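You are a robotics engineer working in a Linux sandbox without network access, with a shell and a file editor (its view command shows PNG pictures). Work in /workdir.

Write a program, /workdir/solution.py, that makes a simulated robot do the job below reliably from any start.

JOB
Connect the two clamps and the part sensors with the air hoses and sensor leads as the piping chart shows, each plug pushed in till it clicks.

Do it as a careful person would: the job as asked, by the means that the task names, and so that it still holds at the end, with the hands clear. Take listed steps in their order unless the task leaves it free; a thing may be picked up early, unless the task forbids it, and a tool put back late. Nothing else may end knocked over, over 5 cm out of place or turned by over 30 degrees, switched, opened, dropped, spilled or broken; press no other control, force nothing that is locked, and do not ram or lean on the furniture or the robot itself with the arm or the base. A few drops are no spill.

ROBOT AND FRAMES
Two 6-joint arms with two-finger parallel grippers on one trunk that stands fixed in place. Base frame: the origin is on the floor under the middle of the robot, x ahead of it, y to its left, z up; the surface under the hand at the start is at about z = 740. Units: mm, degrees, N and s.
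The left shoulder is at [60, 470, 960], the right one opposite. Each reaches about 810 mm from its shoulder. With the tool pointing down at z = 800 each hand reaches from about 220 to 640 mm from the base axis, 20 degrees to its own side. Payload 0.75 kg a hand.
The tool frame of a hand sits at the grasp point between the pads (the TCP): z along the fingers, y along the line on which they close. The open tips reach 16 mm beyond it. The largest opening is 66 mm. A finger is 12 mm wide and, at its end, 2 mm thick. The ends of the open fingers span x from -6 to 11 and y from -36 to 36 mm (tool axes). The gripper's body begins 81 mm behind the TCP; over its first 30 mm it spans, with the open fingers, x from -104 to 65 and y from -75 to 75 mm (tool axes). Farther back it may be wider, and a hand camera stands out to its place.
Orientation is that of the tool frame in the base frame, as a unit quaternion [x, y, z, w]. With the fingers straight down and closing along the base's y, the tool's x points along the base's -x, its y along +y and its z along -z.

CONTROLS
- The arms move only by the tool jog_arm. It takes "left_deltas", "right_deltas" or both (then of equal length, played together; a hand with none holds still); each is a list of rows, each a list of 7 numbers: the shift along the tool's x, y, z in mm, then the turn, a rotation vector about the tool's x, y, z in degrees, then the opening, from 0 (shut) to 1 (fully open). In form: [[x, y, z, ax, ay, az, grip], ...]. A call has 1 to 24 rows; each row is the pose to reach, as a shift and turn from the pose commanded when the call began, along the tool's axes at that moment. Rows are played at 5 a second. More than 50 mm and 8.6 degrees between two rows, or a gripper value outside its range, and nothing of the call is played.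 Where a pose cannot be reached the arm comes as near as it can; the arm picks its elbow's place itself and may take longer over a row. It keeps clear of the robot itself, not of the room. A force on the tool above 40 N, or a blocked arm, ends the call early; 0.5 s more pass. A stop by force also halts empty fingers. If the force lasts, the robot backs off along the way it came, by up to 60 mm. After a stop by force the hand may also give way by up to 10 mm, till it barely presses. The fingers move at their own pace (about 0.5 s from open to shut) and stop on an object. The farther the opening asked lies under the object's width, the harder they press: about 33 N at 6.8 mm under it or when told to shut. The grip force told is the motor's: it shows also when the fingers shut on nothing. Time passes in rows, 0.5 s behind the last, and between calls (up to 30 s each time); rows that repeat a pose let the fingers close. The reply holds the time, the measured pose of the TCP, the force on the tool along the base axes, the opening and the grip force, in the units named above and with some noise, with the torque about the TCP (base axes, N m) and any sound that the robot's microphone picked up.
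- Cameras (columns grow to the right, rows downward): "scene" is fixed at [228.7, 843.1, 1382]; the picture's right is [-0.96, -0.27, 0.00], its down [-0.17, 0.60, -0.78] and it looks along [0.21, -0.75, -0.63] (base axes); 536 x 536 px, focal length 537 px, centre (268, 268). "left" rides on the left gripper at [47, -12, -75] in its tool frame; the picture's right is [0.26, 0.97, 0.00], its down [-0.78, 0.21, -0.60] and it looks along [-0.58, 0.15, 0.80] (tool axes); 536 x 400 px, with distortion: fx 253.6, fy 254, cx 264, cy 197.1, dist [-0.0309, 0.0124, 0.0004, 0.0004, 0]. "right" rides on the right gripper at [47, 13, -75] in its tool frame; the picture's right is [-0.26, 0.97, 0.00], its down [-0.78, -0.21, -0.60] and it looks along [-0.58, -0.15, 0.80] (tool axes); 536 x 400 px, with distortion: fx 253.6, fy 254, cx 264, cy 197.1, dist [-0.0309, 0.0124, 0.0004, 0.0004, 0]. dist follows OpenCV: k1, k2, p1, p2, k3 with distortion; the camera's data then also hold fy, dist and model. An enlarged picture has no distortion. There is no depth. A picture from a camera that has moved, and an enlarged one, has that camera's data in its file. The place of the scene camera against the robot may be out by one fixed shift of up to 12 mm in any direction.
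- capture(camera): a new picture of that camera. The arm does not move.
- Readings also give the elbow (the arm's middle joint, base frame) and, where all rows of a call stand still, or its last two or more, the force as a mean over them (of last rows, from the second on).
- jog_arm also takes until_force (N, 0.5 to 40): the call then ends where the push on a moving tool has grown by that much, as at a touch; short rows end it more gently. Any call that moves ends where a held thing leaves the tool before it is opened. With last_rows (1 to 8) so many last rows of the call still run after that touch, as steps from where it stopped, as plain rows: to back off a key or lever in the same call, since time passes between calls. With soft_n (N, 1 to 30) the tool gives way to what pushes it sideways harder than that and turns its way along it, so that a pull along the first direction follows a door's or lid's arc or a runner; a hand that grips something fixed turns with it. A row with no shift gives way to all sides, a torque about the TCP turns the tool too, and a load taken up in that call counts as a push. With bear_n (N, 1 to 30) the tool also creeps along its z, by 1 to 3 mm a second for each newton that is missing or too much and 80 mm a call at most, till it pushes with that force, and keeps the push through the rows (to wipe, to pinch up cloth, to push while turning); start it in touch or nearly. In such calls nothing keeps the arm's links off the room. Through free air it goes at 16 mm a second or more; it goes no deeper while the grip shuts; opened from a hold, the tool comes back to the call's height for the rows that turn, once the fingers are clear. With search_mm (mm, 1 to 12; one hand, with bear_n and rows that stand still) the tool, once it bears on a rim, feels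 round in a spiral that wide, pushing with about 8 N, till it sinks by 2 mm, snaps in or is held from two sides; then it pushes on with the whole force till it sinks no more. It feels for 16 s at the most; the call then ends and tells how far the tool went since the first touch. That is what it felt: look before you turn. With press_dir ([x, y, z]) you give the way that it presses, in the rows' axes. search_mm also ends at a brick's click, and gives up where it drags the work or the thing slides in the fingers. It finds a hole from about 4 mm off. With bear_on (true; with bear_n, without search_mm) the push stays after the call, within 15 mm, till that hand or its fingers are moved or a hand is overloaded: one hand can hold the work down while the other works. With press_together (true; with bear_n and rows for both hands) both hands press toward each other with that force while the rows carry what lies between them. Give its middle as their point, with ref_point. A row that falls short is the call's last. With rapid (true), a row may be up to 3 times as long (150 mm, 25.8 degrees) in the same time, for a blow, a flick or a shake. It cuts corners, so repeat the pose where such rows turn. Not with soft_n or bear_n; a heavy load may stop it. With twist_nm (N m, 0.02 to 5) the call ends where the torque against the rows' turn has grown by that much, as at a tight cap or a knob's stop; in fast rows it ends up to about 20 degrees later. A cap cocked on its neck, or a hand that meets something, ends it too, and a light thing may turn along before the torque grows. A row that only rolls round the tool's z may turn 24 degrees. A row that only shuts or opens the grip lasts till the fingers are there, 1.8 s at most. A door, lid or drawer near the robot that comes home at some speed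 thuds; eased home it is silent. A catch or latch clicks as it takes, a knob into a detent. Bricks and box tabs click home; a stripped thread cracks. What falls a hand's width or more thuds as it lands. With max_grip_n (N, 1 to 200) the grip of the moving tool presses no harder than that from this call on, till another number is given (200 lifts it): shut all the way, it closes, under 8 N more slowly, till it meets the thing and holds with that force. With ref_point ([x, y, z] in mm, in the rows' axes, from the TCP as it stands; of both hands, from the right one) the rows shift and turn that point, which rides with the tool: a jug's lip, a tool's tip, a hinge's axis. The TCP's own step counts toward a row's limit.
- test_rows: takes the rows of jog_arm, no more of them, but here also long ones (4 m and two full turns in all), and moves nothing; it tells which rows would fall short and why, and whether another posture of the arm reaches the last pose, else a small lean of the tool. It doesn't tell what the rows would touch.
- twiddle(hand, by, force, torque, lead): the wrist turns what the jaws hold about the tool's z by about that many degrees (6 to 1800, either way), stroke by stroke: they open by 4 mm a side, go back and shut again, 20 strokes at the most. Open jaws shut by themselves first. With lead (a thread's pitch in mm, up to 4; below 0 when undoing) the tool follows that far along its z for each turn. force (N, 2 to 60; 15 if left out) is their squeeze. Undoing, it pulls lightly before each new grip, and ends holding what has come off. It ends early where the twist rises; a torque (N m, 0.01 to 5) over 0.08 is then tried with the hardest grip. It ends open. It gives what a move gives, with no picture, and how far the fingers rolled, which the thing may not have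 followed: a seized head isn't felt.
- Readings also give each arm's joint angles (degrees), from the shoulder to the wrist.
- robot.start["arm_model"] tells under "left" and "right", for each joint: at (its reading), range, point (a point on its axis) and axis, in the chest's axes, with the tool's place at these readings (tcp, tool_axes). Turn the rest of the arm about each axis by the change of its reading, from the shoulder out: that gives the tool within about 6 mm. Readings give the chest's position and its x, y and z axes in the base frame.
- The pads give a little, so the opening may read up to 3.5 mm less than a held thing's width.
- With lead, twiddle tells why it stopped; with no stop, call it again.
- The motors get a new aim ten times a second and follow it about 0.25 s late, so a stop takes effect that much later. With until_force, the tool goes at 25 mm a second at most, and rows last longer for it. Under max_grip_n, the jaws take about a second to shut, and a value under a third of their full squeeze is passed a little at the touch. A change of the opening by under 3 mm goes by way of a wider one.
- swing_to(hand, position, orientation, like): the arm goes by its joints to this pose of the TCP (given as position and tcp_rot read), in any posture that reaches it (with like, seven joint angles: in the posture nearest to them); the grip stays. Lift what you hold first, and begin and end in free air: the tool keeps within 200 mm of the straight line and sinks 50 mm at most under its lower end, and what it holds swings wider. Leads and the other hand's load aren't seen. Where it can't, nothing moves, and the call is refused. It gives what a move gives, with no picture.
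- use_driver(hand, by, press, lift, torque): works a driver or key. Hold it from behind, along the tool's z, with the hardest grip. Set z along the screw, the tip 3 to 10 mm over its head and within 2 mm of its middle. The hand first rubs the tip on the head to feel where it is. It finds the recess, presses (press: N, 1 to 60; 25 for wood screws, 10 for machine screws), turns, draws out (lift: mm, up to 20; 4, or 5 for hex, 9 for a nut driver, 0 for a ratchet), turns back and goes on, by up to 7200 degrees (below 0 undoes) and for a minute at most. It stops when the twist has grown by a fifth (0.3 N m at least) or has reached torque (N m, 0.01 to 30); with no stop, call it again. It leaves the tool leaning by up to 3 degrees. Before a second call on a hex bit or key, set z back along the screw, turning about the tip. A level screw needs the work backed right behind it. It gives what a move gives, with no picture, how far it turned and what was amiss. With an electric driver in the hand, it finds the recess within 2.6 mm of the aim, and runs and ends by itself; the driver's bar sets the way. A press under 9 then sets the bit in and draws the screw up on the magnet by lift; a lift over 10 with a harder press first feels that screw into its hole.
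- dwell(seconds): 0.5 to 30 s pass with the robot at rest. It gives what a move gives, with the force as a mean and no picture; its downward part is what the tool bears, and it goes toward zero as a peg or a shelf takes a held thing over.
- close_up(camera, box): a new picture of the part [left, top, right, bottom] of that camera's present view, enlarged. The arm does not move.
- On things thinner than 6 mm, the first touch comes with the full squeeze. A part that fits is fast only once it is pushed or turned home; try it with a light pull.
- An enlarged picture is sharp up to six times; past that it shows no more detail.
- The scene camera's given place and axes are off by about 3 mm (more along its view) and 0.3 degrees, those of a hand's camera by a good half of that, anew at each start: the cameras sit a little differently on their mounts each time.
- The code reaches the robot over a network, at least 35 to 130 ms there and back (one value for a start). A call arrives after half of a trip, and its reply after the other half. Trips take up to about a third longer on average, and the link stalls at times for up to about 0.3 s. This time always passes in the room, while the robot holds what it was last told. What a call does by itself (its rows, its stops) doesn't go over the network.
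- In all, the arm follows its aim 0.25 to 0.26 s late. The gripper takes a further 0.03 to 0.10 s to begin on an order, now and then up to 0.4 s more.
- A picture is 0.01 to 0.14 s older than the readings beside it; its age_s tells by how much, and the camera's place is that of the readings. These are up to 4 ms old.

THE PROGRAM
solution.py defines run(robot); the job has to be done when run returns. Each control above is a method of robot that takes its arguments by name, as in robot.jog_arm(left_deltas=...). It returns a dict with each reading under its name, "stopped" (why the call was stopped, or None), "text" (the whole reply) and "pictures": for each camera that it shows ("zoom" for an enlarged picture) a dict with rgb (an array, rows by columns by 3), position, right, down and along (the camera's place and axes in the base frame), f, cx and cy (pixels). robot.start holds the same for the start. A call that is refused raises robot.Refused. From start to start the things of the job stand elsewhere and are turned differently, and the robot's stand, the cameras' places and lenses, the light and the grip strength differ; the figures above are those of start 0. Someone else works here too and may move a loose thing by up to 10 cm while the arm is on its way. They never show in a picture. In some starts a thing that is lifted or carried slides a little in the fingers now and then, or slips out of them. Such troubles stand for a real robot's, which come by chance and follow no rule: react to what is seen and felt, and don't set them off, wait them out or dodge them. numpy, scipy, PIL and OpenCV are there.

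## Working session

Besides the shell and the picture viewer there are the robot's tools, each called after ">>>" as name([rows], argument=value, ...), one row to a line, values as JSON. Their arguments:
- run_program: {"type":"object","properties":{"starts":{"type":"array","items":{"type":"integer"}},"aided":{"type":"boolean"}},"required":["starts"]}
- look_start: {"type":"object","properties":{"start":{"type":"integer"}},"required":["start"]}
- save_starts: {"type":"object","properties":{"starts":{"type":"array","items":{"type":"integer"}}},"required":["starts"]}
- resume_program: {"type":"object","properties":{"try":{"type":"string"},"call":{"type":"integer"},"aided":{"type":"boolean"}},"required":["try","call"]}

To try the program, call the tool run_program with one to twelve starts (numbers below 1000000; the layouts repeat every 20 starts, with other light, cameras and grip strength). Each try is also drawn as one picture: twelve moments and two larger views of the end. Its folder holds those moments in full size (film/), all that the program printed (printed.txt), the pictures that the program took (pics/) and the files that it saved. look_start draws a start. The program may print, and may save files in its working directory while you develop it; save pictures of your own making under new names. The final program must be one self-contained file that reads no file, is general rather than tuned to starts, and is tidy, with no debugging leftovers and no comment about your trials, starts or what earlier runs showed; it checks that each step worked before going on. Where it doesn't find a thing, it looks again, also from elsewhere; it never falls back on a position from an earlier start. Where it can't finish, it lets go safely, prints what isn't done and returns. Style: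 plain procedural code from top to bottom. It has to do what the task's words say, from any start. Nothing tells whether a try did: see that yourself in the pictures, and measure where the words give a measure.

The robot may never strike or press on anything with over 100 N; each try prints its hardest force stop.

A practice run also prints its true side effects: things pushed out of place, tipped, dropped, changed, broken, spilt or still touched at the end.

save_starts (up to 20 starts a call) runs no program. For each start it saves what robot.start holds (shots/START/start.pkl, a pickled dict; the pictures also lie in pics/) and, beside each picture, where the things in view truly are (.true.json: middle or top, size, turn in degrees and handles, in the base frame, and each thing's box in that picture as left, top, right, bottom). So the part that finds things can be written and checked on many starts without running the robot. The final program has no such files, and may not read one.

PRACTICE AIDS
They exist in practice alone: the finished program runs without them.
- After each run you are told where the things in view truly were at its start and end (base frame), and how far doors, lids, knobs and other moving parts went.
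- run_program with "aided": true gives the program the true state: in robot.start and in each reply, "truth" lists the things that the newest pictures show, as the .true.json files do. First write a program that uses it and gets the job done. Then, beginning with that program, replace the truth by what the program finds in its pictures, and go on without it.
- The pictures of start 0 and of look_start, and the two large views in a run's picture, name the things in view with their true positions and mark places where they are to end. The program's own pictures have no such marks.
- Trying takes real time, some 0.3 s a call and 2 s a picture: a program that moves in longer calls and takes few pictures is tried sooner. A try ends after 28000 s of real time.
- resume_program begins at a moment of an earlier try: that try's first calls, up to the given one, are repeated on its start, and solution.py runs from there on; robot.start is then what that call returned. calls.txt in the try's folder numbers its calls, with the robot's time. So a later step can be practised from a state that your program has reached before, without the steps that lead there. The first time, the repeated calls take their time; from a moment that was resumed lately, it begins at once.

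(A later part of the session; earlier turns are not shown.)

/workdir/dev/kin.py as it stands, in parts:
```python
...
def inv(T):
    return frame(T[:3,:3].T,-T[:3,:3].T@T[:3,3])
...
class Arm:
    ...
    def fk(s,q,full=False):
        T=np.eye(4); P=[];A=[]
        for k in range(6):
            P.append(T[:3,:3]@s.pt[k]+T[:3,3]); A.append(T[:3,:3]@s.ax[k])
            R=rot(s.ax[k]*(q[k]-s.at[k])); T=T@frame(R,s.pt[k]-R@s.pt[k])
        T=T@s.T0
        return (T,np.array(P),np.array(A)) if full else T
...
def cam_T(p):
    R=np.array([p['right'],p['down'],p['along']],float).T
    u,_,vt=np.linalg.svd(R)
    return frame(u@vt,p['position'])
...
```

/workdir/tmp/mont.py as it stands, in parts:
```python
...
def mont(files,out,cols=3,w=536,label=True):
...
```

```bash
cd /workdir; cat dev/plate.py; cat tmp/pk.py; cat tmp/mont.py; cat solution.py
```

```text
from kin import *
TOP=52.0
SOCK={'1':(-40,54),'2':(-40,18),'3':(-40,-18),'4':(-40,-54),'A':(40,54),'B':(40,18),'C':(40,-18),'D':(40,-54)}
for n,s in (('L',1),('R',-1)):
    SOCK.update({'SHUT'+n:(-40,s*157),'OPEN'+n:(-40,s*210),'ARM'+n:(-40,s*265),'PART'+n:(40,s*162)})
def colour_of(n):
    return 'blue' if n in'13' or n[:4]=='SHUT' else 'black' if n in'24' or n[:4]=='OPEN' else 'yellow'
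PAR=np.array([44.85,-18.1,6.0,10.8,16.9,4.32,5.18])
def plate_edges(par=PAR):
    lz,lx,hx,hy1,hy2,r1,r2=par
    P=[];N=[];C=[]
    for n,(x,y) in SOCK.items():
        c=colour_of(n); hy=hy1 if len(n)==1 else hy2; ch={'yellow':0,'blue':1,'black':2}[c]
        for s in(-1,1):
            for t in np.linspace(-0.85,0.85,7): P.append([x+lx+s*hx,y+t*hy,lz]); N.append([s,0,0]); C.append(ch)
            for t in np.linspace(-0.7,0.7,4): P.append([x+lx+t*hx,y+s*hy,lz]); N.append([0,s,0]); C.append(ch)
        r=r2 if c=='yellow' else r1
        for t in np.arange(12)*np.pi/6:
            P.append([x+r*np.cos(t),y+r*np.sin(t),TOP]); N.append([np.cos(t),np.sin(t),0]); C.append(2)
    N=np.array(N,float)
    return np.array(P),np.cross([0,0,1.],N),np.array(C)
def maps(p):
    g=cv2.GaussianBlur(p['rgb'].astype(np.float32),(0,0),0.7); r,gr,b=cv2.split(g); s=r+gr+b+60
    return np.dstack([(np.minimum(r,gr)-b)/s*3,(b-r)/s*3,-np.log(g.max(2)+30)])
def pix(p,X):
    """camera-frame points to pixels"""
    n=X[...,:2]/np.maximum(X[...,2:],5)
    if 'dist' in p:
        r2=np.minimum((n**2).sum(-1,keepdims=True),3); n=n*(1+p['dist'][0]*r2+p['dist'][1]*r2**2)
    return n*[p['f'],p.get('fy',p['f'])]+[p['cx'],p['cy']]
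def apply(T,X): return X@T[:3,:3].T+T[:3,3]
def step(x): return frame(rot(x[:3]),x[3:])
def log6(T): return np.r_[rotvec(T[:3,:3]),T[:3,3]]
def sample(img,uv):
    uv=uv.astype(np.float32); return cv2.remap(img,uv[...,0],uv[...,1],cv2.INTER_LINEAR,borderMode=cv2.BORDER_REPLICATE)
def edge_terms(p,M,T,P,D,C,reach):
    """T: model -> camera. Offsets (px) to the best edge along each normal"""
    X=apply(T,P); uv=pix(p,X); t=pix(p,X+D@T[:3,:3].T*0.5)-uv; t/=np.linalg.norm(t,axis=1,keepdims=True)+1e-9
    n=np.c_[-t[:,1],t[:,0]]
    h,w=M.shape[:2]
    ok=(X[:,2]>20)&(uv>3).all(1)&(uv<[w-4,h-4]).all(1)
    L=int(np.ceil(reach))+2; k=np.arange(-L,L+1)
    prof=sample(M,uv[:,None]+k[None,:,None]*n[:,None])[np.arange(len(P)),:,C]
    g=(prof[:,:-2]-prof[:,2:]); k=k[1:-1]
    peak=(g[:,1:-1]>=g[:,:-2])&(g[:,1:-1]>g[:,2:])&(g[:,1:-1]>0.1)
    sc=np.where(peak,np.minimum(g[:,1:-1],0.35)*np.exp(-0.5*(k[1:-1]/reach)**2),0); i=sc.argmax(1)+1; a=np.arange(len(P))
    off=k[i]+0.5*(g[a,i-1]-g[a,i+1])/(g[a,i-1]-2*g[a,i]+g[a,i+1]-1e-9)
    f=p['f']/np.maximum(X[:,2],5)
    dX=np.c_[n*f[:,None],-(n*X[:,:2]).sum(1)*f/np.maximum(X[:,2],5)]
    return off,np.c_[np.cross(X,dX),dX],ok&(sc.max(1)>0),ok,uv,n
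def track(p,Tc,reaches=(8,5,3,2,2),sig=(0.03,8),E=None,M=None):
    """Tc: camera in plate frame"""
    P,D,C=plate_edges() if E is None else E; M=maps(p) if M is None else M
    T0=T=inv(Tc); W=np.diag(1/np.repeat(sig,3)**2)
    for reach in reaches:
        off,Jm,good,ok,uv,n=edge_terms(p,M,T,P,D,C,reach)
        x=np.zeros(6); x0=log6(T@inv(T0))
        for s in (reach/2,reach/3,reach/4,reach/5):
            w=good/(1+((off-Jm@x)/s)**2)**2/max(s,1)**2
            H=Jm.T@(Jm*w[:,None]); x=np.linalg.solve(H+W,Jm.T@(w*off)-W@x0)
        T=step(x)@T
    inl=good&(np.abs(off-Jm@x)<0.8)
    return inv(T),H,inl,ok,(off-Jm@x),uv
def shift_search(p,Tc,rng,M,E=None):
    P,D,C=plate_edges() if E is None else E
    T=inv(Tc); X=apply(T,P); uv=pix(p,X); t=pix(p,X+D@T[:3,:3].T*0.5)-uv; t/=np.linalg.norm(t,axis=1,keepdims=True)+1e-9
    n=np.c_[-t[:,1],t[:,0]]; h,w=M.shape[:2]
    ok=(X[:,2]>20)&(uv>-rng).all(1)&(uv<[w+rng,h+rng]).all(1)
    B=cv2.GaussianBlur(M,(0,0),2.0); s=np.mgrid[-rng:rng+1:3,-rng:rng+1:3].reshape(2,-1).T
    a=np.arange(ok.sum()); u=uv[ok][:,None]+s[None]
    sc=np.clip(sample(B,u-3*n[ok][:,None])[a,:,C[ok]]-sample(B,u+3*n[ok][:,None])[a,:,C[ok]],-0.3,0.3)
    sc=(sc*((u>0).all(2)&(u<[w,h]).all(2))).sum(0)
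    d=s[sc.argmax()]; c=np.median(uv[ok],0); r=rays(p,[c,c+d]); r/=np.linalg.norm(r,axis=1,keepdims=True)
    return inv(frame(rot(np.cross(r[0],r[1])),[0,0,0])@T)
import sys,pickle,cv2,numpy as np
sys.path.insert(0,'/workdir/tmp')
from mont import mont
run=sys.argv[1]; cols=int(sys.argv[2]); w=int(sys.argv[3])
import glob
d=glob.glob(f'/workdir/runs/{run}*')[0]
ims=[]
for n in sys.argv[4:]:
    p=pickle.load(open(f'{d}/p{int(n):03d}.pkl','rb'))
    im=p['rgb'][:,:,::-1].copy()
    cv2.putText(im,f"{n} {p.get('tag','')}",(3,14),0,0.5,(0,0,255),1)
    ims.append(im)
mont(ims,'/workdir/tmp/a.png',cols,w)
import sys,cv2,numpy as np
def mont(files,out,cols=3,w=536,label=True):
    ims=[]
    for f in files:
        im=cv2.imread(f) if isinstance(f,str) else f
        s=w/im.shape[1]
        if abs(s-1)>1e-3: im=cv2.resize(im,None,fx=s,fy=s,interpolation=cv2.INTER_AREA if s<1 else cv2.INTER_CUBIC)
        im=im[:,:w].copy()
        if label and isinstance(f,str): cv2.putText(im,f.split('/')[-1][:-4],(3,14),0,0.5,(0,0,255),1)
        ims.append(im)
    rows=[]
    for k in range(0,len(ims),cols):
        g=ims[k:k+cols]; h=max(i.shape[0] for i in g)
        row=np.zeros((h,w*cols,3),np.uint8)
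        for j,i in enumerate(g): row[:i.shape[0],j*w:j*w+i.shape[1]]=i
        rows.append(row)
    cv2.imwrite(out,np.vstack(rows))
if __name__=='__main__':
    cols=int(sys.argv[1]); w=int(sys.argv[2])
    mont(sys.argv[3:],'/workdir/tmp/a.png',cols,w)
import sys; sys.path.insert(0,'/workdir/dev')
from bot import *
def run(robot):
    watchdog(500)
    b=Bot(robot)
    pickle.dump(robot.start,open('start.pkl','wb'))
    b.line('right',frame(tool_R(0,0),[330,-430,1020]))
    for h,L in pickle.load(open('/workdir/tmp/plan009.pkl','rb')).items():
        for q in L:
            b.joints(h,q); b.say(h,str(np.degrees(q).round().tolist()))
            if q is not L[-1]: b.shot(h,[94,0,434,254])
```

```bash
cd /workdir; ls runs/005_start0 runs/006_start0 runs/007_start0 runs/008_start0 runs/002_start2 runs/003_start2 runs/004_start0 | head -120; python3 - <<'E'
import pickle,glob
for d in ['005','006','007','008']:
    for f in sorted(glob.glob(f'/workdir/runs/{d}*/p*.pkl')):
        p=pickle.load(open(f,'rb')); print(f[14:],p['cam'],p['tag'],p['rgb'].shape,round(p['f']),p['reading']['left_position'])
E
```

```text
runs/002_start2:
pics

runs/003_start2:
calls.txt
film
film.png
pics
printed.txt
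solution.py

runs/004_start0:
calls.txt
film
film.png
p001.pkl
p002.pkl
p003.pkl
p004.pkl
p005.pkl
p006.pkl
p007.pkl
p008.pkl
p009.pkl
p010.pkl
p011.pkl
p012.pkl
p013.pkl
p014.pkl
p015.pkl
p016.pkl
p017.pkl
p018.pkl
p019.pkl
p020.pkl
p021.pkl
p022.pkl
p023.pkl
p024.pkl
p025.pkl
p026.pkl
p027.pkl
p028.pkl
p029.pkl
p030.pkl
p031.pkl
p032.pkl
p033.pkl
p034.pkl
p035.pkl
p036.pkl
p037.pkl
p038.pkl
p039.pkl
p040.pkl
p041.pkl
p042.pkl
p043.pkl
p044.pkl
p045.pkl
p046.pkl
p047.pkl
p048.pkl
p049.pkl
p050.pkl
p051.pkl
p052.pkl
p053.pkl
pics
printed.txt
solution.py
start.pkl

runs/005_start0:
calls.txt
film
film.png
p001.pkl
p002.pkl
p003.pkl
p004.pkl
p005.pkl
p006.pkl
p007.pkl
pics
printed.txt
solution.py

runs/006_start0:
calls.txt
film
film.png
p001.pkl
p002.pkl
p003.pkl
p004.pkl
p005.pkl
p006.pkl
p007.pkl
p008.pkl
p009.pkl
p010.pkl
pics
printed.txt
solution.py

runs/007_start0:
calls.txt
film
film.png
p001.pkl
p002.pkl
p003.pkl
p004.pkl
p005.pkl
pics
printed.txt
solution.py

runs/008_start0:
005_start0/p001.pkl left  (400, 536, 3) 254 [371.4, 461.3, 836.2]
005_start0/p002.pkl left  (400, 536, 3) 254 [371.8, 461.5, 796.1]
005_start0/p003.pkl left  (400, 536, 3) 254 [370.9, 462.3, 770.7]
005_start0/p004.pkl scene  (536, 536, 3) 1798 [370.9, 462.3, 770.7]
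005_start0/p005.pkl left  (400, 536, 3) 254 [374.3, 460.5, 749.2]
005_start0/p006.pkl scene  (536, 536, 3) 1798 [374.3, 460.5, 749.2]
005_start0/p007.pkl scene  (536, 536, 3) 537 [374.3, 460.5, 749.2]
006_start0/p001.pkl left  (400, 536, 3) 254 [366.8, 461.6, 749.6]
006_start0/p002.pkl left  (400, 536, 3) 254 [365.5, 461.7, 749.1]
006_start0/p003.pkl scene  (536, 536, 3) 1798 [365.5, 461.7, 749.1]
006_start0/p004.pkl left  (396, 536, 3) 622 [362.6, 461.8, 844.7]
006_start0/p005.pkl scene  (536, 536, 3) 537 [362.6, 461.8, 844.7]
006_start0/p006.pkl scene  (536, 536, 3) 537 [419.0, 235.2, 890.5]
006_start0/p007.pkl scene  (536, 536, 3) 537 [472.8, 261.4, 879.6]
006_start0/p008.pkl left  (400, 536, 3) 254 [472.8, 261.4, 879.6]
006_start0/p009.pkl scene  (536, 536, 3) 1598 [472.8, 261.4, 879.6]
006_start0/p010.pkl scene  (536, 536, 3) 537 [472.8, 261.4, 879.6]
007_start0/p001.pkl left  (400, 536, 3) 254 [459.5, 279.3, 855.0]
007_start0/p002.pkl left  (400, 536, 3) 254 [459.5, 279.4, 835.5]
007_start0/p003.pkl left  (396, 536, 3) 655 [459.5, 279.4, 835.5]
007_start0/p004.pkl scene  (536, 536, 3) 1918 [459.5, 279.4, 835.5]
007_start0/p005.pkl left  (400, 536, 3) 254 [456.3, 286.8, 829.8]
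008_start0/p001.pkl left  (396, 536, 3) 655 [462.4, 284.2, 826.6]
008_start0/p002.pkl left  (396, 536, 3) 655 [465.6, 283.0, 811.4]
008_start0/p003.pkl scene  (536, 536, 3) 2877 [465.6, 283.0, 811.4]
008_start0/p004.pkl left  (396, 536, 3) 655 [464.8, 282.2, 810.3]
008_start0/p005.pkl left  (400, 536, 3) 254 [418.7, 284.8, 840.6]
008_start0/p006.pkl scene  (536, 536, 3) 537 [418.7, 284.8, 840.6]
008_start0/p007.pkl scene  (536, 536, 3) 1439 [294.6, 331.2, 978.3]
008_start0/p008.pkl scene  (536, 536, 3) 537 [294.6, 331.2, 978.3]
```

View /workdir/tmp/scenes0.png

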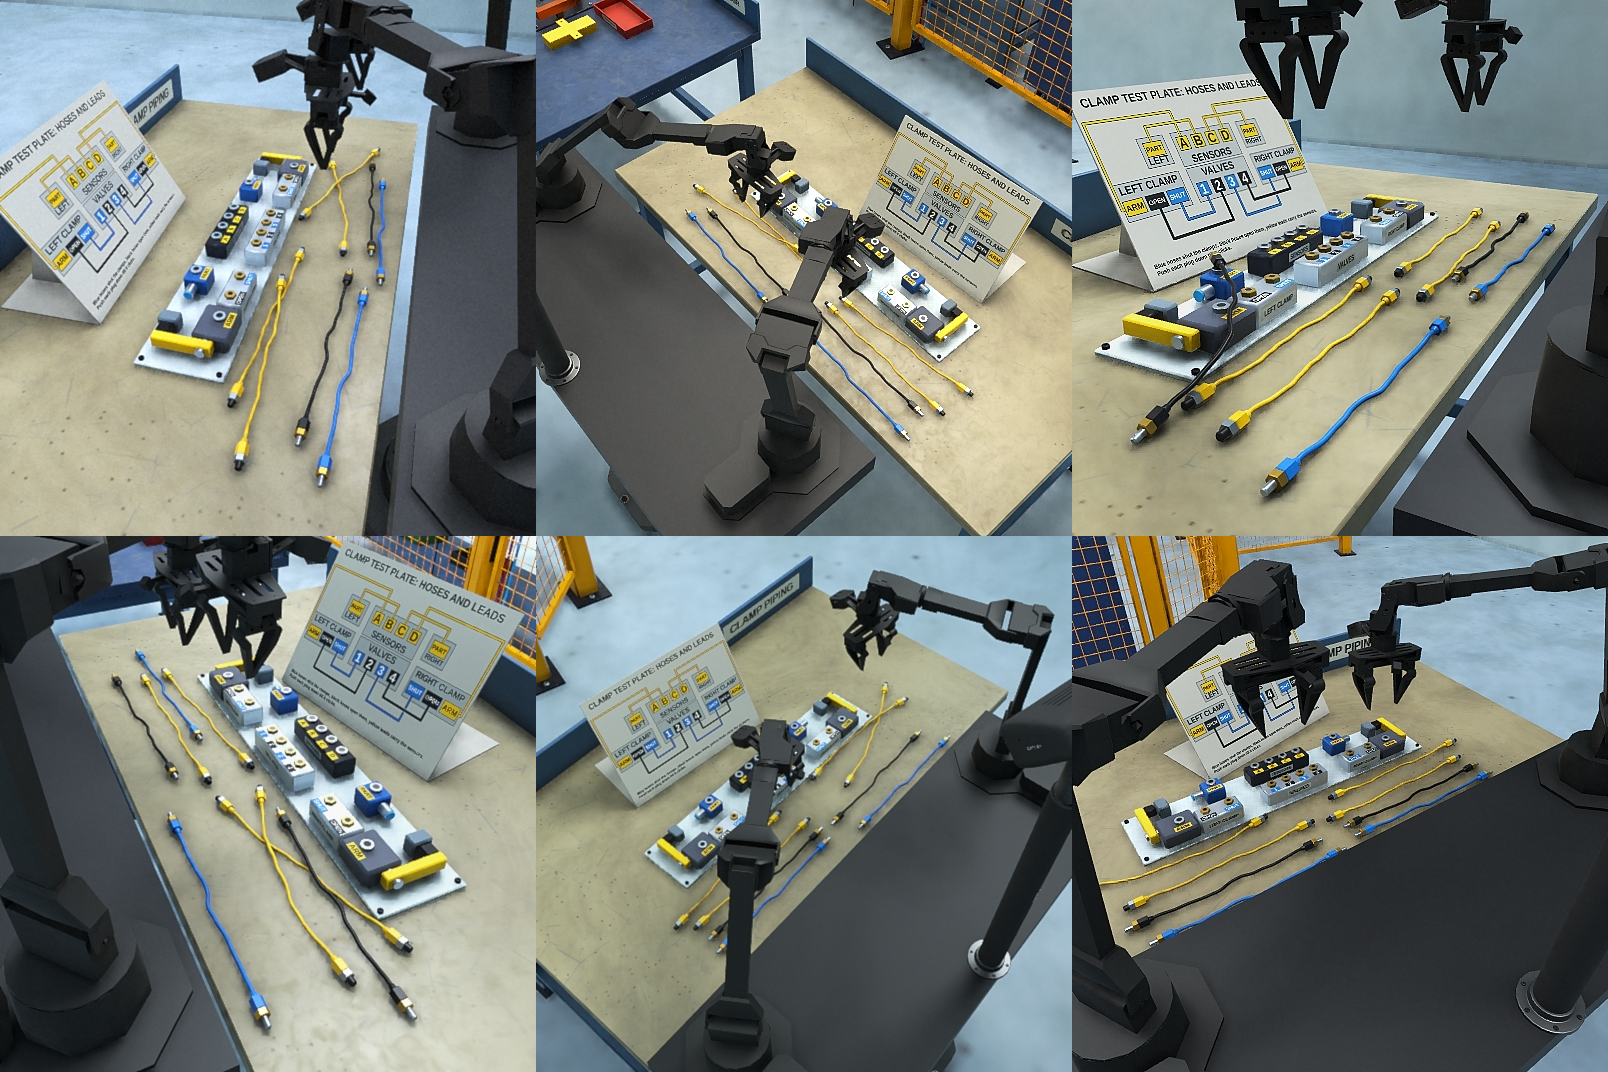

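```bash
cd /workdir; python3 - <<'E'
import sys,pickle,cv2
sys.path.insert(0,'tmp')
from mont import mont
import glob
L=[('005',1),('005',2),('005',3),('006',2),('006',4),('007',1),('007',3),('008',1),('008',4)]
ims=[]
for r,n in L:
    p=pickle.load(open(glob.glob(f'runs/{r}*/p{n:03d}.pkl')[0],'rb')); im=p['rgb'][:,:,::-1].copy(); cv2.putText(im,f'{r} {n}',(3,14),0,0.5,(0,0,255),1); ims.append(im)
mont(ims,'tmp/a.png',3,536)
E
```

```text
(no output)
```

View /workdir/tmp/a.png

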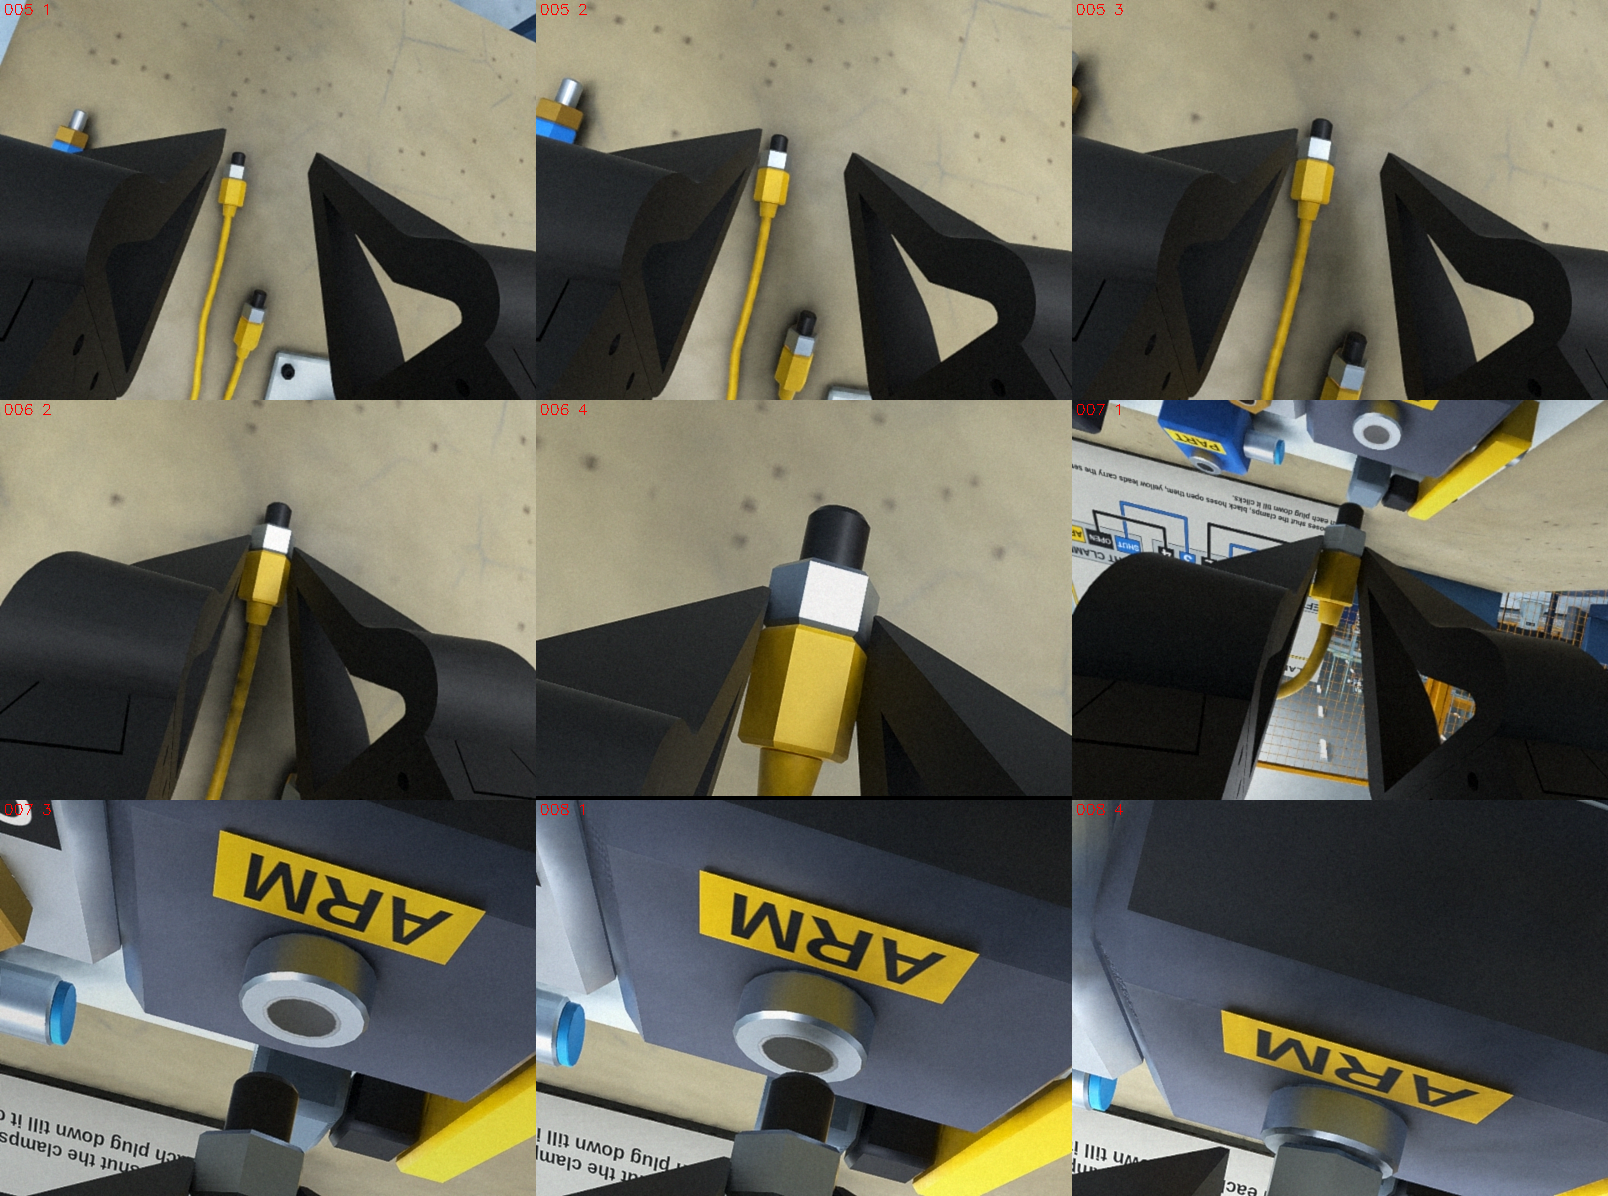

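```bash
cd /workdir; ls shots/0 shots/0/pics; python3 tmp/mont.py 4 400 shots/{0,1,2,3,4,5,6,7}/pics/*left.png shots/{0,1,2,3,4,5,6,7}/pics/*right.png; cat shots/0/pics/*left.true.json | head -c 1500
```

```text
shots/0:
pics
start.pkl

shots/0/pics:
000_left.json
000_left.png
000_left.true.json
000_right.json
000_right.png
000_right.true.json
000_scene.json
000_scene.png
000_scene.true.json
{"time_s": 0.0, "things": [{"name": "blue air hose", "centre": [259.0, 287.0, 744.0], "corners": [[256.0, 135.0, 747.0], [262.0, 439.0, 747.0], [262.0, 439.0, 747.0], [256.0, 135.0, 747.0]], "top_z": 748.0, "box": [343, -8, 514, 64]}, {"name": "blue hose plug", "centre": [262.0, 462.0, 748.0], "size": [16.0, 18.0, 50.0], "yaw": -80.0, "tilt": 90, "foot_top_z": [740.0, 756.0], "box": [508, 56, 541, 77]}, {"name": "blue hose plug", "centre": [256.0, 112.0, 748.0], "size": [16.0, 18.0, 50.0], "yaw": -119.0, "tilt": 90, "foot_top_z": [740.0, 756.0]}, {"name": "black air hose", "centre": [296.0, 238.0, 744.0], "corners": [[291.0, 86.0, 747.0], [301.0, 390.0, 747.0], [301.0, 390.0, 747.0], [291.0, 86.0, 747.0]], "top_z": 748.0, "box": [244, -8, 461, 84]}, {"name": "black hose plug", "centre": [302.0, 413.0, 748.0], "size": [16.0, 18.0, 50.0], "yaw": -129.0, "tilt": 90, "foot_top_z": [740.0, 756.0], "box": [457, 76, 489, 96]}, {"name": "black hose plug", "centre": [290.0, 63.0, 748.0], "size": [16.0, 18.0, 50.0], "yaw": -74.0, "tilt": 90, "foot_top_z": [740.0, 756.0], "box": [214, -8, 245, 1]}, {"name": "yellow sensor lead", "centre": [387.0, 290.0, 744.0], "corners": [[404.0, 133.0, 749.0], [374.0, 448.0, 747.0], [374.0, 448.0, 747.0], [404.0, 133.0, 749.0]], "top_z": 750.0, "box": [260, 105, 456, 142]}, {"name": "yellow sensor plug", "centre": [372.0, 469.0, 748.0], "size": [15.0, 18.0,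 46.0], "yaw": -180.0, "tilt": 90, "foot_top_z": [740.0, 755.0], "box": [454, 135, 482, 148]}, {
```

View /workdir/tmp/a.png

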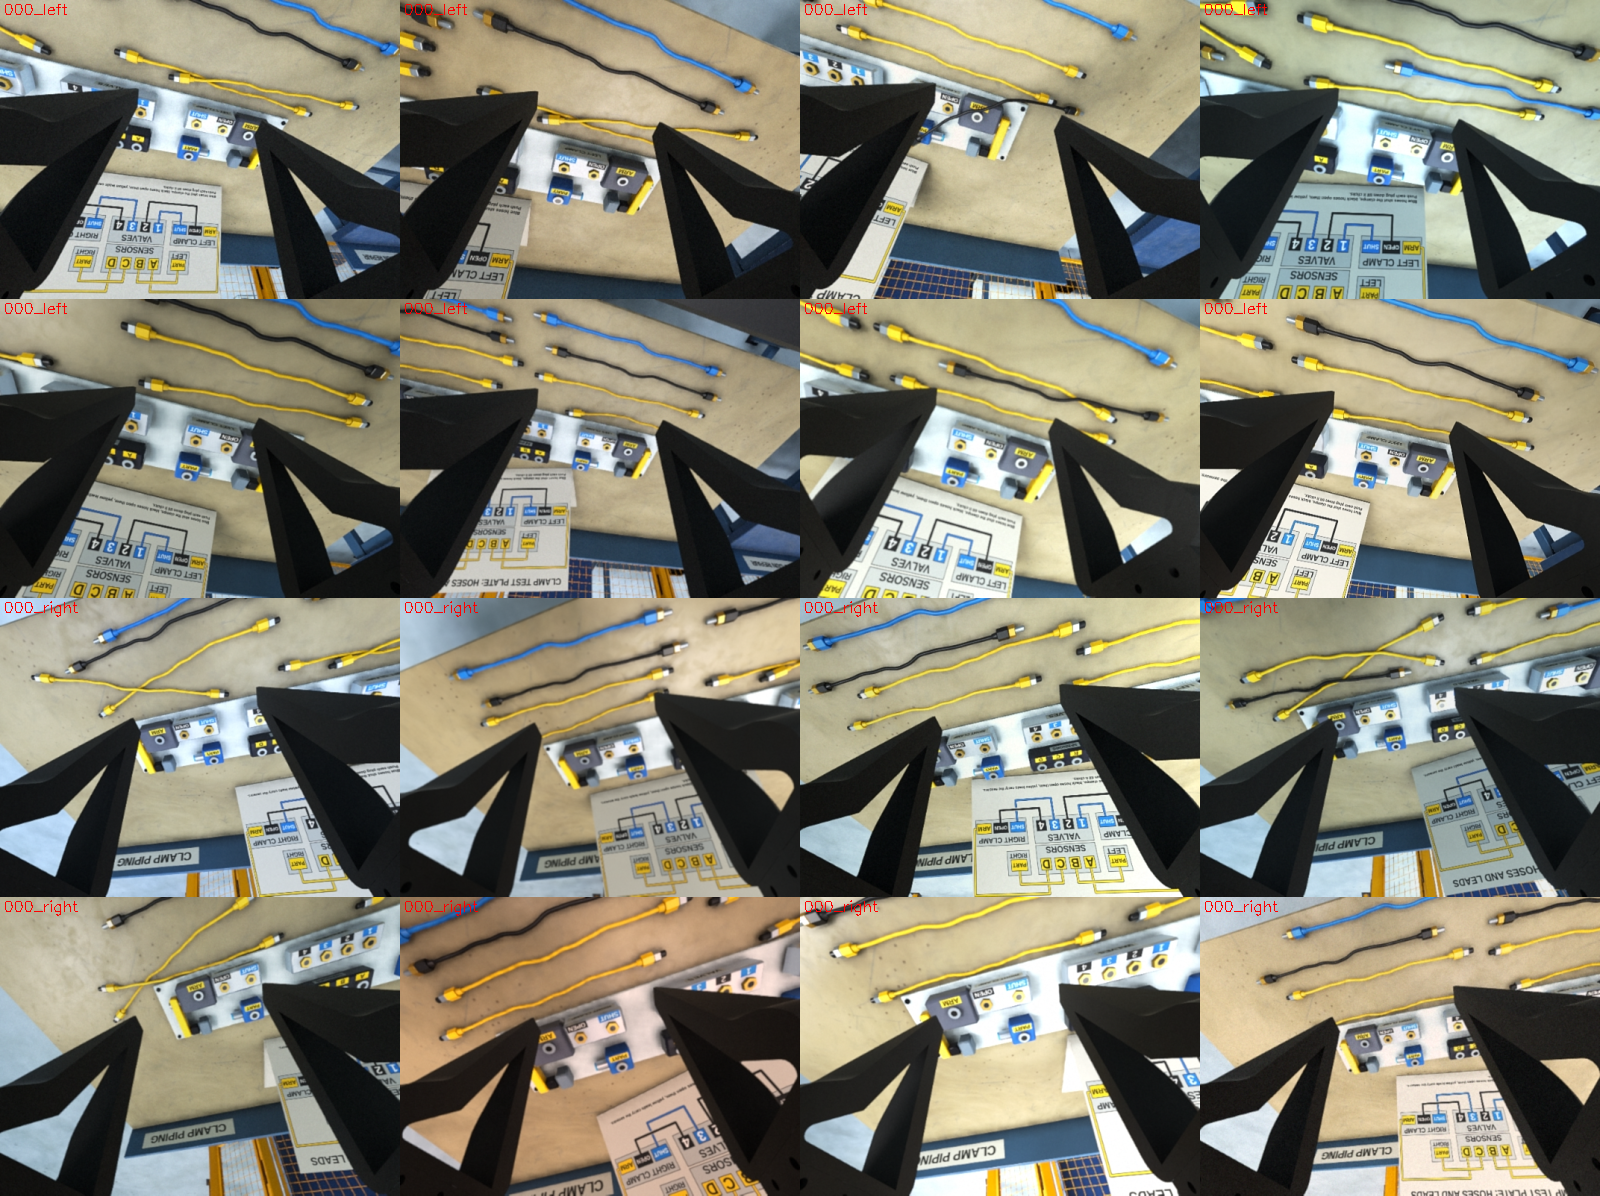

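```bash
cd /workdir; cat dev/cal3.py; echo ------; cat dev/cal2.py | head -60; echo -----; cat runs/008_start0/printed.txt | cut -c1-700; cat runs/008_start0/solution.py
```

```text
from plate import *
out=pickle.load(open('/workdir/tmp/cal010.pkl','rb'))
np.set_printoptions(suppress=True,linewidth=200,precision=4)
E=plate_edges()
for run in ('010_start0','010_start20'):
  st=pickle.load(open(f'/workdir/runs/{run}/start.pkl','rb'))
  for h in('left','right'):
    print({k:v for k,v in st['pictures'][h].items() if k in('f','fy','cx','cy','dist')})
    A=np.zeros((5,5)); bb=np.zeros(5); rs=[]
    for f,Tc,H,n,m in out:
        if run+'/' not in f: continue
        p=pickle.load(open(f,'rb'))
        if p['cam']!=h: continue
        M=maps(p); Tc,H,inl,ok,res,uv=track(p,Tc,(3,2,2),E=E,M=M); rs.append((inl.sum()/ok.sum(),res[inl].std()))
        off,Jm,g,ok,uv,n=edge_terms(p,M,inv(Tc),*E,2.5); w=g/(1+(off/1.0)**2)**2
        d=uv-[p['cx'],p['cy']]; r2=(d**2).sum(1)/p['f']**2
        Jp=np.c_[(n*d).sum(1),n,(n*d).sum(1)*r2,n[:,1]*d[:,1]]
        Hc=np.linalg.inv(Jm.T@(Jm*w[:,None])); Q=Jp-Jm@Hc@(Jm.T@(Jp*w[:,None]))
        A+=Q.T@(Q*w[:,None]); bb+=Q.T@(w*off)
    print(run,h,p['f'],p['cx'],p['cy'],'df,cx,cy,k1,aspect',np.linalg.solve(A,bb),0.3*np.sqrt(np.diag(np.linalg.inv(A))),np.median(rs,0))
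------
from plate import *
from scipy.optimize import least_squares
out=pickle.load(open('/workdir/tmp/cal010.pkl','rb'))
np.set_printoptions(suppress=True,linewidth=200,precision=2)
MASS=[0,0.8,0.32,0.41,0.12,0.85]
def grav(a,q):
    F,P,A=a.fk(q,True)
    C=[P[0],P[1]+0.68*(P[2]-P[1]),P[2]+0.53*(P[3]-P[2]),P[3]+0.5*(P[4]-P[3]),P[4]+0.45*(P[5]-P[4]),(F@[-16,0,-100,1])[:3]]
    return np.array([sum(np.cross(C[j]-P[k],[0,0,-9.81*MASS[j]])@A[k] for j in range(k,6)) for k in range(6)])/1000
for run in ('010_start0','010_start20'):
  st=pickle.load(open(f'/workdir/runs/{run}/start.pkl','rb'))
  for h in('left','right'):
    a=Arm(st,h); D=[]; Cm=inv(read_T(st,h))@cam_T(st['pictures'][h])
    for f,T,H,n,m in out:
        if run+'/' not in f: continue
        p=pickle.load(open(f,'rb'))
        if p['cam']!=h or n<0.4*m or n<70: continue
        q=a.ik(cam_T(p)@inv(Cm),read_q(p['reading'],h))[0]
        F,P,A=a.fk(q,True); Jm=np.vstack([np.cross(A,F[:3,3]-P).T/1000,A.T])
        fr=Jm.T@np.r_[p['reading'][h+'_wrist_force'],p['reading'][h+'_moment']]
        D.append((q,T,H,grav(a,q),fr))
    G=np.array([d[3] for d in D]); Fr=np.array([d[4] for d in D])
    if run=='010_start0' and h=='left': print('grav',G.mean(0),G.std(0),'fric',Fr.std(0))
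    for name,mask in (('off',[1,0,0,0,0]),('off+lin',[1,1,0,0,0]),('off+lin+tanh',[1,1,1,0,0]),('+fric',[1,1,1,1,0]),('+gain',[1,1,1,0,1])):
        def res(x,raw=False):
            Tp=frame(rot([0,0,x[2]/300]),[511+x[0],x[1],740]); m=x[9:].reshape(5,6)*np.array(mask)[:,None]; r=[]
            for q,T,H,g,fr in D:
                dq=np.radians(m[0]+m[1]*g+m[2]*np.tanh(g/0.05)+m[3]*fr+m[4]*(q-[0.7,0.5,1.4,0,0.9,0]))
                e=log6(inv(T)@inv(Tp)@a.fk(q+dq)@Cm@step(np.r_[x[3:6]/300,x[6:9]]))
                r.append(np.r_[np.degrees(e[:3]),e[3:]] if raw else np.r_[np.degrees(e[:3])/0.3,e[3:]/1.0])
            return np.array(r) if raw else np.r_[np.ravel(r),x[:3]/10,x[3:9]/1.5,x[9:]/2]
        s=least_squares(res,np.zeros(39),loss='soft_l1',max_nfev=12)
        r=res(s.x,True); print(run,h,len(D),name,'mad',np.median(abs(r),0)*1.48,'plate',s.x[:3],'cam',s.x[3:9])
        for k in range(5):
            if mask[k] and name!='off': print('      ',s.x[9:].reshape(5,6)[k])
-----
 t=42.2 [462.4, 284.2, 826.6] q [36.9, 22.2, 130.9, 57.0, -33.7, -27.4] F [0.4, -1.9, 2.5] open 15.7 32.7 {}
('yel', [470.0, 267.0, 818.0], 2)
STOPPED stopped in row 5 (left hand): it sank and bears again, or is held from two sides; the commanded pose is now the measured one
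 t=48.0 [465.6, 283.0, 811.4] q [37.3, 26.7, 130.8, 50.6, -39.0, -19.6] F [-4.4, -0.2, 5.9] open 14.4 32.9 {'stopped': 'stopped in row 5 (left hand): it sank and bears again, or is held from two sides; the commanded pose is now the measured one', 'the left tool went since the first touch': [1.6, -1.5, -10.3], 'heard': 'snap', 'stopped in row 5 (left hand)': 'it sank and bears again, or is held from two sides; the commanded pose is now the measured one'}
('yel', [473.0, 265.0, 803.0], 2)
 t=49.5 [464.8, 282.2, 810.3] q [37.3, 26.7, 130.8, 50.5, -38.6, -19.6] F [-0.1, 0.1, -0.4] open 27.5 0.0 {}
('yel', [473.0, 265.0, 803.0], 2)
 t=50.9 [418.7, 284.8, 840.6] q [43.0, 17.2, 139.0, 59.1, -39.6, -23.3] F [4.0, -2.3, -5.1] open 27.5 0.0 {}
[('yel', [473.0, 265.0, 803.0], 2), ('yel', [411.0, 374.0, 748.0], 90), ('yel', [390.0, 16.0, 748.0], 90)]
[('yel', [473.0, 265.0, 803.0], 2), ('yel', [429.0, 6.0, 756.0], 56), ('yel', [411.0, 374.0, 748.0], 90), ('yel', [390.0, 16.0, 748.0], 90)]
import sys; sys.path.insert(0,'/workdir/dev')
from bot import *
def run(robot):
    b=Bot(robot,pickle.load(open('/workdir/shots/0/start.pkl','rb'))); h='left'
    b.r=robot.dwell(seconds=0.5); b.grip[h]=0
    b.shift(h,[4,5,-8]); b.say(h); print(plugs(b.shot(h,[180,0,380,150]))[0])
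    dn=b.T(h)[:3,:3].T@[0,0,-1.]
    b.jog(h,[[0,0,0,0,0,0,0]]*5,bear_n=15,search_mm=5,press_dir=dn.tolist()); b.say(h); print(plugs(b.shot(h,[180,0,380,150]))[0])
    b.shot('scene',[170,260,270,360])
    b.setgrip(h,0.42); b.say(h); print(plugs(b.shot(h,[180,0,380,150]))[0])
    b.line(h,b.T(h)@frame(np.eye(3),[0,0,-60])); b.say(h);print(plugs(b.shot(h))); b.shot('scene')
    b.line(h,frame(tool_R(0,20),[300,330,980])); b.shot('scene',[140,180,340,380]); print(plugs(b.shot('scene')))
```

```bash
cd /workdir; python3 - <<'E'
import pickle,json,numpy as np
p=pickle.load(open('runs/008_start0/p008.pkl','rb'))
t=p['truth']; t=t['things'] if isinstance(t,dict) else t
for x in t: print(x)
s=pickle.load(open('shots/0/start.pkl','rb'))
print([k for k in s]); print(s['arm_model']['left']); print({k:v for k,v in s['pictures']['left'].items() if k!='rgb'})
for i in range(20):
    s=pickle.load(open(f'shots/{i}/start.pkl','rb'))
    print(i,s['chest position'],s['chest axes'][0],s['left_position'],s['right_position'],s['arm_model']['left']['point'][0], round(s['pictures']['left']['f'],1))
E
```

```text
{'name': 'blue air hose', 'centre': [259.0, 287.0, 744.0], 'corners': [[256.0, 135.0, 747.0], [262.0, 439.0, 747.0], [262.0, 439.0, 747.0], [256.0, 135.0, 747.0]], 'top_z': 748.0}
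{'name': 'blue hose plug', 'centre': [262.0, 462.0, 748.0], 'size': [16.0, 18.0, 50.0], 'yaw': -80.0, 'tilt': 90, 'foot_top_z': [740.0, 756.0]}
{'name': 'blue hose plug', 'centre': [256.0, 112.0, 748.0], 'size': [16.0, 18.0, 50.0], 'yaw': -119.0, 'tilt': 90, 'foot_top_z': [740.0, 756.0]}
{'name': 'black air hose', 'centre': [296.0, 238.0, 744.0], 'corners': [[291.0, 86.0, 747.0], [301.0, 390.0, 747.0], [301.0, 390.0, 747.0], [291.0, 86.0, 747.0]], 'top_z': 748.0}
{'name': 'black hose plug', 'centre': [302.0, 413.0, 748.0], 'size': [16.0, 18.0, 50.0], 'yaw': -129.0, 'tilt': 90, 'foot_top_z': [740.0, 756.0]}
{'name': 'black hose plug', 'centre': [290.0, 63.0, 748.0], 'size': [16.0, 18.0, 50.0], 'yaw': -74.0, 'tilt': 90, 'foot_top_z': [740.0, 756.0]}
{'name': 'yellow sensor lead', 'centre': [468.0, 148.0, 839.0], 'corners': [[473.0, 265.0, 824.0], [473.0, 266.0, 830.0], [434.0, 23.0, 768.0], [434.0, 23.0, 768.0]], 'top_z': 878.0}
{'name': 'yellow sensor plug', 'centre': [473.0, 265.0, 803.0], 'size': [15.0, 18.0, 46.0], 'yaw': -32.0, 'tilt': 2, 'foot_top_z': [780.0, 827.0]}
{'name': 'yellow sensor plug', 'centre': [429.0, 6.0, 756.0], 'size': [15.0, 18.0, 46.0], 'yaw': -164.0, 'tilt': 56, 'foot_top_z': [734.0, 779.0]}
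{'name': 'yellow sensor lead', 'centre': [402.0, 195.0, 744.0], 'corners': [[410.0, 353.0, 747.0], [410.0, 353.0, 747.0], [392.0, 37.0, 747.0], [392.0, 37.0, 747.0]], 'top_z': 748.0}
{'name': 'yellow sensor plug', 'centre': [411.0, 374.0, 748.0], 'size': [15.0, 18.0, 46.0], 'yaw': -126.0, 'tilt': 90, 'foot_top_z': [740.0, 755.0]}
{'name': 'yellow sensor plug', 'centre': [390.0, 16.0, 748.0], 'size': [15.0, 18.0, 46.0], 'yaw': 11.0, 'tilt': 90, 'foot_top_z': [740.0, 755.0]}
{'name': 'blue air hose', 'centre': [249.0, -128.0, 744.0], 'corners': [[263.0, -279.0, 747.0], [235.0, 23.0, 747.0], [235.0, 23.0, 747.0], [263.0, -279.0, 747.0]], 'top_z': 748.0}
{'name': 'blue hose plug', 'centre': [233.0, 46.0, 748.0], 'size': [16.0, 18.0, 50.0], 'yaw': -75.0, 'tilt': 90, 'foot_top_z': [740.0, 756.0]}
{'name': 'black air hose', 'centre': [279.0, -212.0, 744.0], 'corners': [[296.0, -363.0, 747.0], [262.0, -61.0, 747.0], [262.0, -61.0, 747.0], [296.0, -363.0, 747.0]], 'top_z': 748.0}
{'name': 'black hose plug', 'centre': [260.0, -38.0, 748.0], 'size': [16.0, 18.0, 50.0], 'yaw': -121.0, 'tilt': 90, 'foot_top_z': [740.0, 756.0]}
['stopped', 'text', 'time', 'left_position', 'left_tcp_rot', 'left_wrist_force', 'left_moment', 'left_opening', 'left_gripper_force', 'left_joint angles', 'left_elbow', 'right_position', 'right_tcp_rot', 'right_wrist_force', 'right_moment', 'right_opening', 'right_gripper_force', 'right_joint angles', 'right_elbow', 'chest position', 'chest axes', 'pictures', 'arm_model']
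{'at': [52.7, 20.88, 0.0, 68.74, 0.12, 91.63, 52.37], 'range': [[-175.0, 175.0], [-104.0, 70.0], [0.0, 0.0], [2.0, 178.0], [-175.0, 175.0], [-105.0, 126.0], [-175.0, 175.0]], 'point': [[60.0, 470.0, -48.0], [60.0, 470.0, 0.0], [60.0, 470.0, 0.0], [158.5, 340.7, 259.1], [279.7, 181.6, 260.4], [340.3, 102.1, 261.0], [338.8, 103.8, 156.3]], 'axis': [[0.0, 0.0, -1.0], [0.7954, 0.606, 0.0], [0.0, 0.0, 0.0], [0.7954, 0.606, 0.0], [-0.606, 0.7954, -0.0065], [0.7954, 0.606, -0.002], [0.0149, -0.0162, 0.9998]], 'slides': [False, False, False, False, False, False, False], 'tcp': [337.4, 105.3, 61.3], 'tool_axes': [[-0.9999, 0.0048, 0.0141], [0.0051, 0.9999, 0.0161], [-0.0141, 0.0162, -0.9998]]}
{'position': array([ 291.7,   91.7, 1097.3]), 'right': array([-0.2496,  0.9681,  0.0199]), 'down': array([0.7864, 0.1906, 0.5876]), 'along': array([ 0.5651,  0.1623, -0.809 ]), 'f': 253.6, 'cx': 264.0, 'cy': 197.1, 'fy': 254.0, 'dist': array([-0.0309,  0.0124,  0.0004,  0.0004,  0.    ]), 'model': 'radial', 'age_s': 0.068}
0 [0.0, 0.0, 960.2] [1.0, -0.0002, 0.0] [337.5, 105.1, 1021.3] [326.3, -136.2, 1053.1] [60.0, 470.0, -48.0] 253.6
1 [0.1, -0.0, 960.0] [1.0, -0.0002, 0.0] [351.7, 1.1, 964.7] [315.2, -321.0, 1019.2] [60.0, 470.0, -48.1] 253.6
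2 [0.1, -0.1, 960.0] [1.0, -0.0002, 0.0] [407.4, 320.1, 1033.5] [349.1, -39.2, 1002.0] [60.0, 470.0, -48.0] 253.6
3 [0.0, -0.2, 959.9] [1.0, -0.0002, 0.0] [349.5, 44.2, 965.1] [344.5, -236.5, 1050.9] [60.0, 470.0, -48.1] 253.6
4 [0.0, -0.1, 959.9] [1.0, 0.0, 0.0] [350.9, 27.6, 964.9] [379.8, -333.5, 1087.5] [60.0, 470.0, -48.1] 253.6
5 [0.0, -0.1, 960.0] [1.0, -0.0002, 0.0] [259.7, 129.2, 1083.5] [381.6, -168.1, 967.2] [60.0, 470.0, -48.0] 253.6
6 [-0.0, 0.1, 959.9] [1.0, -0.0002, 0.0] [345.3, 70.3, 966.0] [396.6, -284.1, 993.3] [60.0, 470.0, -48.0] 253.6
7 [-0.1, -0.0, 959.9] [1.0, -0.0002, 0.0] [341.9, 88.2, 966.1] [343.4, -237.9, 1066.1] [60.0, 470.0, -48.0] 253.6
8 [-0.0, -0.0, 960.0] [1.0, 0.0, 0.0] [415.0, 317.9, 1010.4] [344.1, -73.8, 994.9] [60.0, 470.0, -48.0] 253.6
9 [-0.0, -0.1, 960.1] [1.0, 0.0, 0.0] [346.6, 65.3, 965.7] [359.7, -274.8, 1091.1] [60.0, 470.0, -48.0] 253.6
10 [-0.0, 0.1, 959.9] [1.0, -0.0002, 0.0] [274.3, 93.8, 1064.6] [324.2, -140.1, 1016.1] [60.0, 470.0, -48.0] 253.6
11 [-0.1, -0.1, 959.9] [1.0, 0.0, 0.0] [340.1, 96.1, 1039.6] [404.7, -252.5, 1034.6] [60.0, 470.0, -48.1] 253.6
12 [0.2, -0.4, 960.0] [1.0, -0.0002, 0.0] [332.9, 118.0, 1051.1] [374.9, -183.0, 1015.4] [60.0, 470.0, -48.0] 253.6
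13 [-0.0, -0.1, 960.1] [1.0, 0.0, 0.0] [275.2, 90.2, 1055.4] [329.5, -127.9, 1024.6] [60.0, 470.0, -48.0] 253.6
14 [0.2, -0.1, 960.0] [1.0, -0.0002, 0.0] [271.9, 100.7, 1063.5] [316.8, -158.1, 1080.0] [60.0, 470.0, -48.0] 253.6
15 [-0.1, 0.1, 960.0] [1.0, -0.0002, 0.0] [353.2, 223.3, 1057.8] [341.3, -88.2, 1018.0] [60.0, 470.0, -48.0] 253.6
16 [0.0, -0.0, 959.9] [1.0, -0.0002, 0.0] [347.6, 58.7, 965.7] [403.1, -261.0, 1038.1] [60.0, 470.0, -48.0] 253.6
17 [0.1, -0.3, 959.9] [1.0, 0.0, 0.0] [287.2, 34.9, 1050.1] [464.1, -363.8, 999.8] [60.0, 470.0, -48.0] 253.6
18 [0.1, 0.1, 960.0] [1.0, -0.0002, 0.0] [345.0, 75.4, 1034.8] [352.1, -225.2, 1073.7] [60.0, 470.0, -48.1] 253.6
19 [0.2, 0.1, 959.9] [1.0, -0.0002, 0.0] [288.7, -3.9, 1034.9] [369.2, -400.5, 1033.7] [60.0, 470.0, -48.1] 253.6
```

```bash
cd /workdir; python3 - <<'E'
import pickle,sys,numpy as np
sys.path.insert(0,'dev')
from kin import *
np.set_printoptions(suppress=True,precision=3,linewidth=160)
for i in (0,7):
  s=pickle.load(open(f'shots/{i}/start.pkl','rb'))
  for h in('left','right'):
    a=Arm(s,h); T,P,A=a.fk(np.zeros(6),True); print(h); print(np.c_[P,A,np.degrees(a.lim)]); print(T)
    print(inv(a.T0)@cam_T(s['pictures'][h]))
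E
python3 tmp/pk.py 006 3 536 3 9 10 5 6 7
```

```text
left
[[  60.     470.     912.2      0.       0.      -1.    -175.     175.   ]
 [  60.     470.     960.2     -0.       1.       0.    -104.      70.   ]
 [ 119.524  469.994 1260.217   -0.       1.       0.       2.     178.   ]
 [ 119.55   469.982 1460.227   -0.      -0.      -1.    -175.     175.   ]
 [ 119.613  470.007 1560.192   -0.       1.      -0.    -105.     126.   ]
 [ 119.59   470.054 1664.917   -0.       0.      -1.    -175.     175.   ]]
[[   1.       0.001   -0.001  119.583]
 [  -0.001    1.      -0.     470.013]
 [   0.001    0.       1.    1759.939]
 [   0.       0.       0.       1.   ]]
[[  0.255  -0.777  -0.576  46.701]
 [  0.967   0.204   0.152 -12.608]
 [ -0.001  -0.595   0.803 -75.36 ]
 [  0.      0.      0.      1.   ]]
right
[[  60.    -470.     912.1      0.       0.       1.    -175.     175.   ]
 [  60.    -470.     960.2      0.       1.       0.    -104.      70.   ]
 [ 119.575 -470.005 1260.226    0.       1.       0.       2.     178.   ]
 [ 119.54  -470.032 1460.152   -0.       0.       1.    -175.     175.   ]
 [ 119.574 -470.015 1560.151    0.       1.      -0.    -105.     126.   ]
 [ 119.479 -470.008 1664.876   -0.       0.       1.    -175.     175.   ]]
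[[   1.      -0.001   -0.001  119.452]
 [   0.001    1.      -0.    -470.015]
 [   0.001    0.       1.    1759.9  ]
 [   0.       0.       0.       1.   ]]
[[ -0.257  -0.776  -0.575  47.028]
 [  0.966  -0.207  -0.153  13.331]
 [ -0.     -0.595   0.803 -74.64 ]
 [  0.      0.      0.      1.   ]]
left
[[  59.9    470.     911.9      0.       0.      -1.    -175.     175.   ]
 [  59.9    470.     959.9      0.       1.       0.    -104.      70.   ]
 [ 119.478  469.956 1259.875    0.       1.       0.       2.     178.   ]
 [ 119.485  470.015 1459.87    -0.      -0.      -1.    -175.     175.   ]
 [ 119.538  470.045 1559.875   -0.       1.       0.    -105.     126.   ]
 [ 119.545  469.994 1664.602   -0.       0.      -1.    -175.     175.   ]]
[[   1.       0.001   -0.001  119.53 ]
 [  -0.001    1.       0.     470.035]
 [   0.001   -0.       1.    1759.628]
 [   0.       0.       0.       1.   ]]
[[  0.255  -0.777  -0.575  46.859]
 [  0.967   0.205   0.152 -12.657]
 [ -0.     -0.595   0.804 -75.631]
 [  0.      0.      0.      1.   ]]
right
[[  59.9   -470.     911.8      0.       0.       1.    -175.     175.   ]
 [  59.9   -470.     959.9      0.       1.       0.    -104.      70.   ]
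 [ 119.495 -470.002 1259.922    0.       1.       0.       2.     178.   ]
 [ 119.508 -469.942 1459.883   -0.       0.       1.    -175.     175.   ]
 [ 119.466 -470.013 1559.91    -0.       1.      -0.    -105.     126.   ]
 [ 119.506 -469.935 1664.734   -0.       0.       1.    -175.     175.   ]]
[[   1.      -0.001   -0.001  119.346]
 [   0.001    1.       0.    -469.927]
 [   0.001   -0.       1.    1759.652]
 [   0.       0.       0.       1.   ]]
[[ -0.257  -0.777  -0.575  47.144]
 [  0.966  -0.206  -0.154  12.964]
 [  0.001  -0.595   0.803 -75.041]
 [  0.      0.      0.      1.   ]]
```

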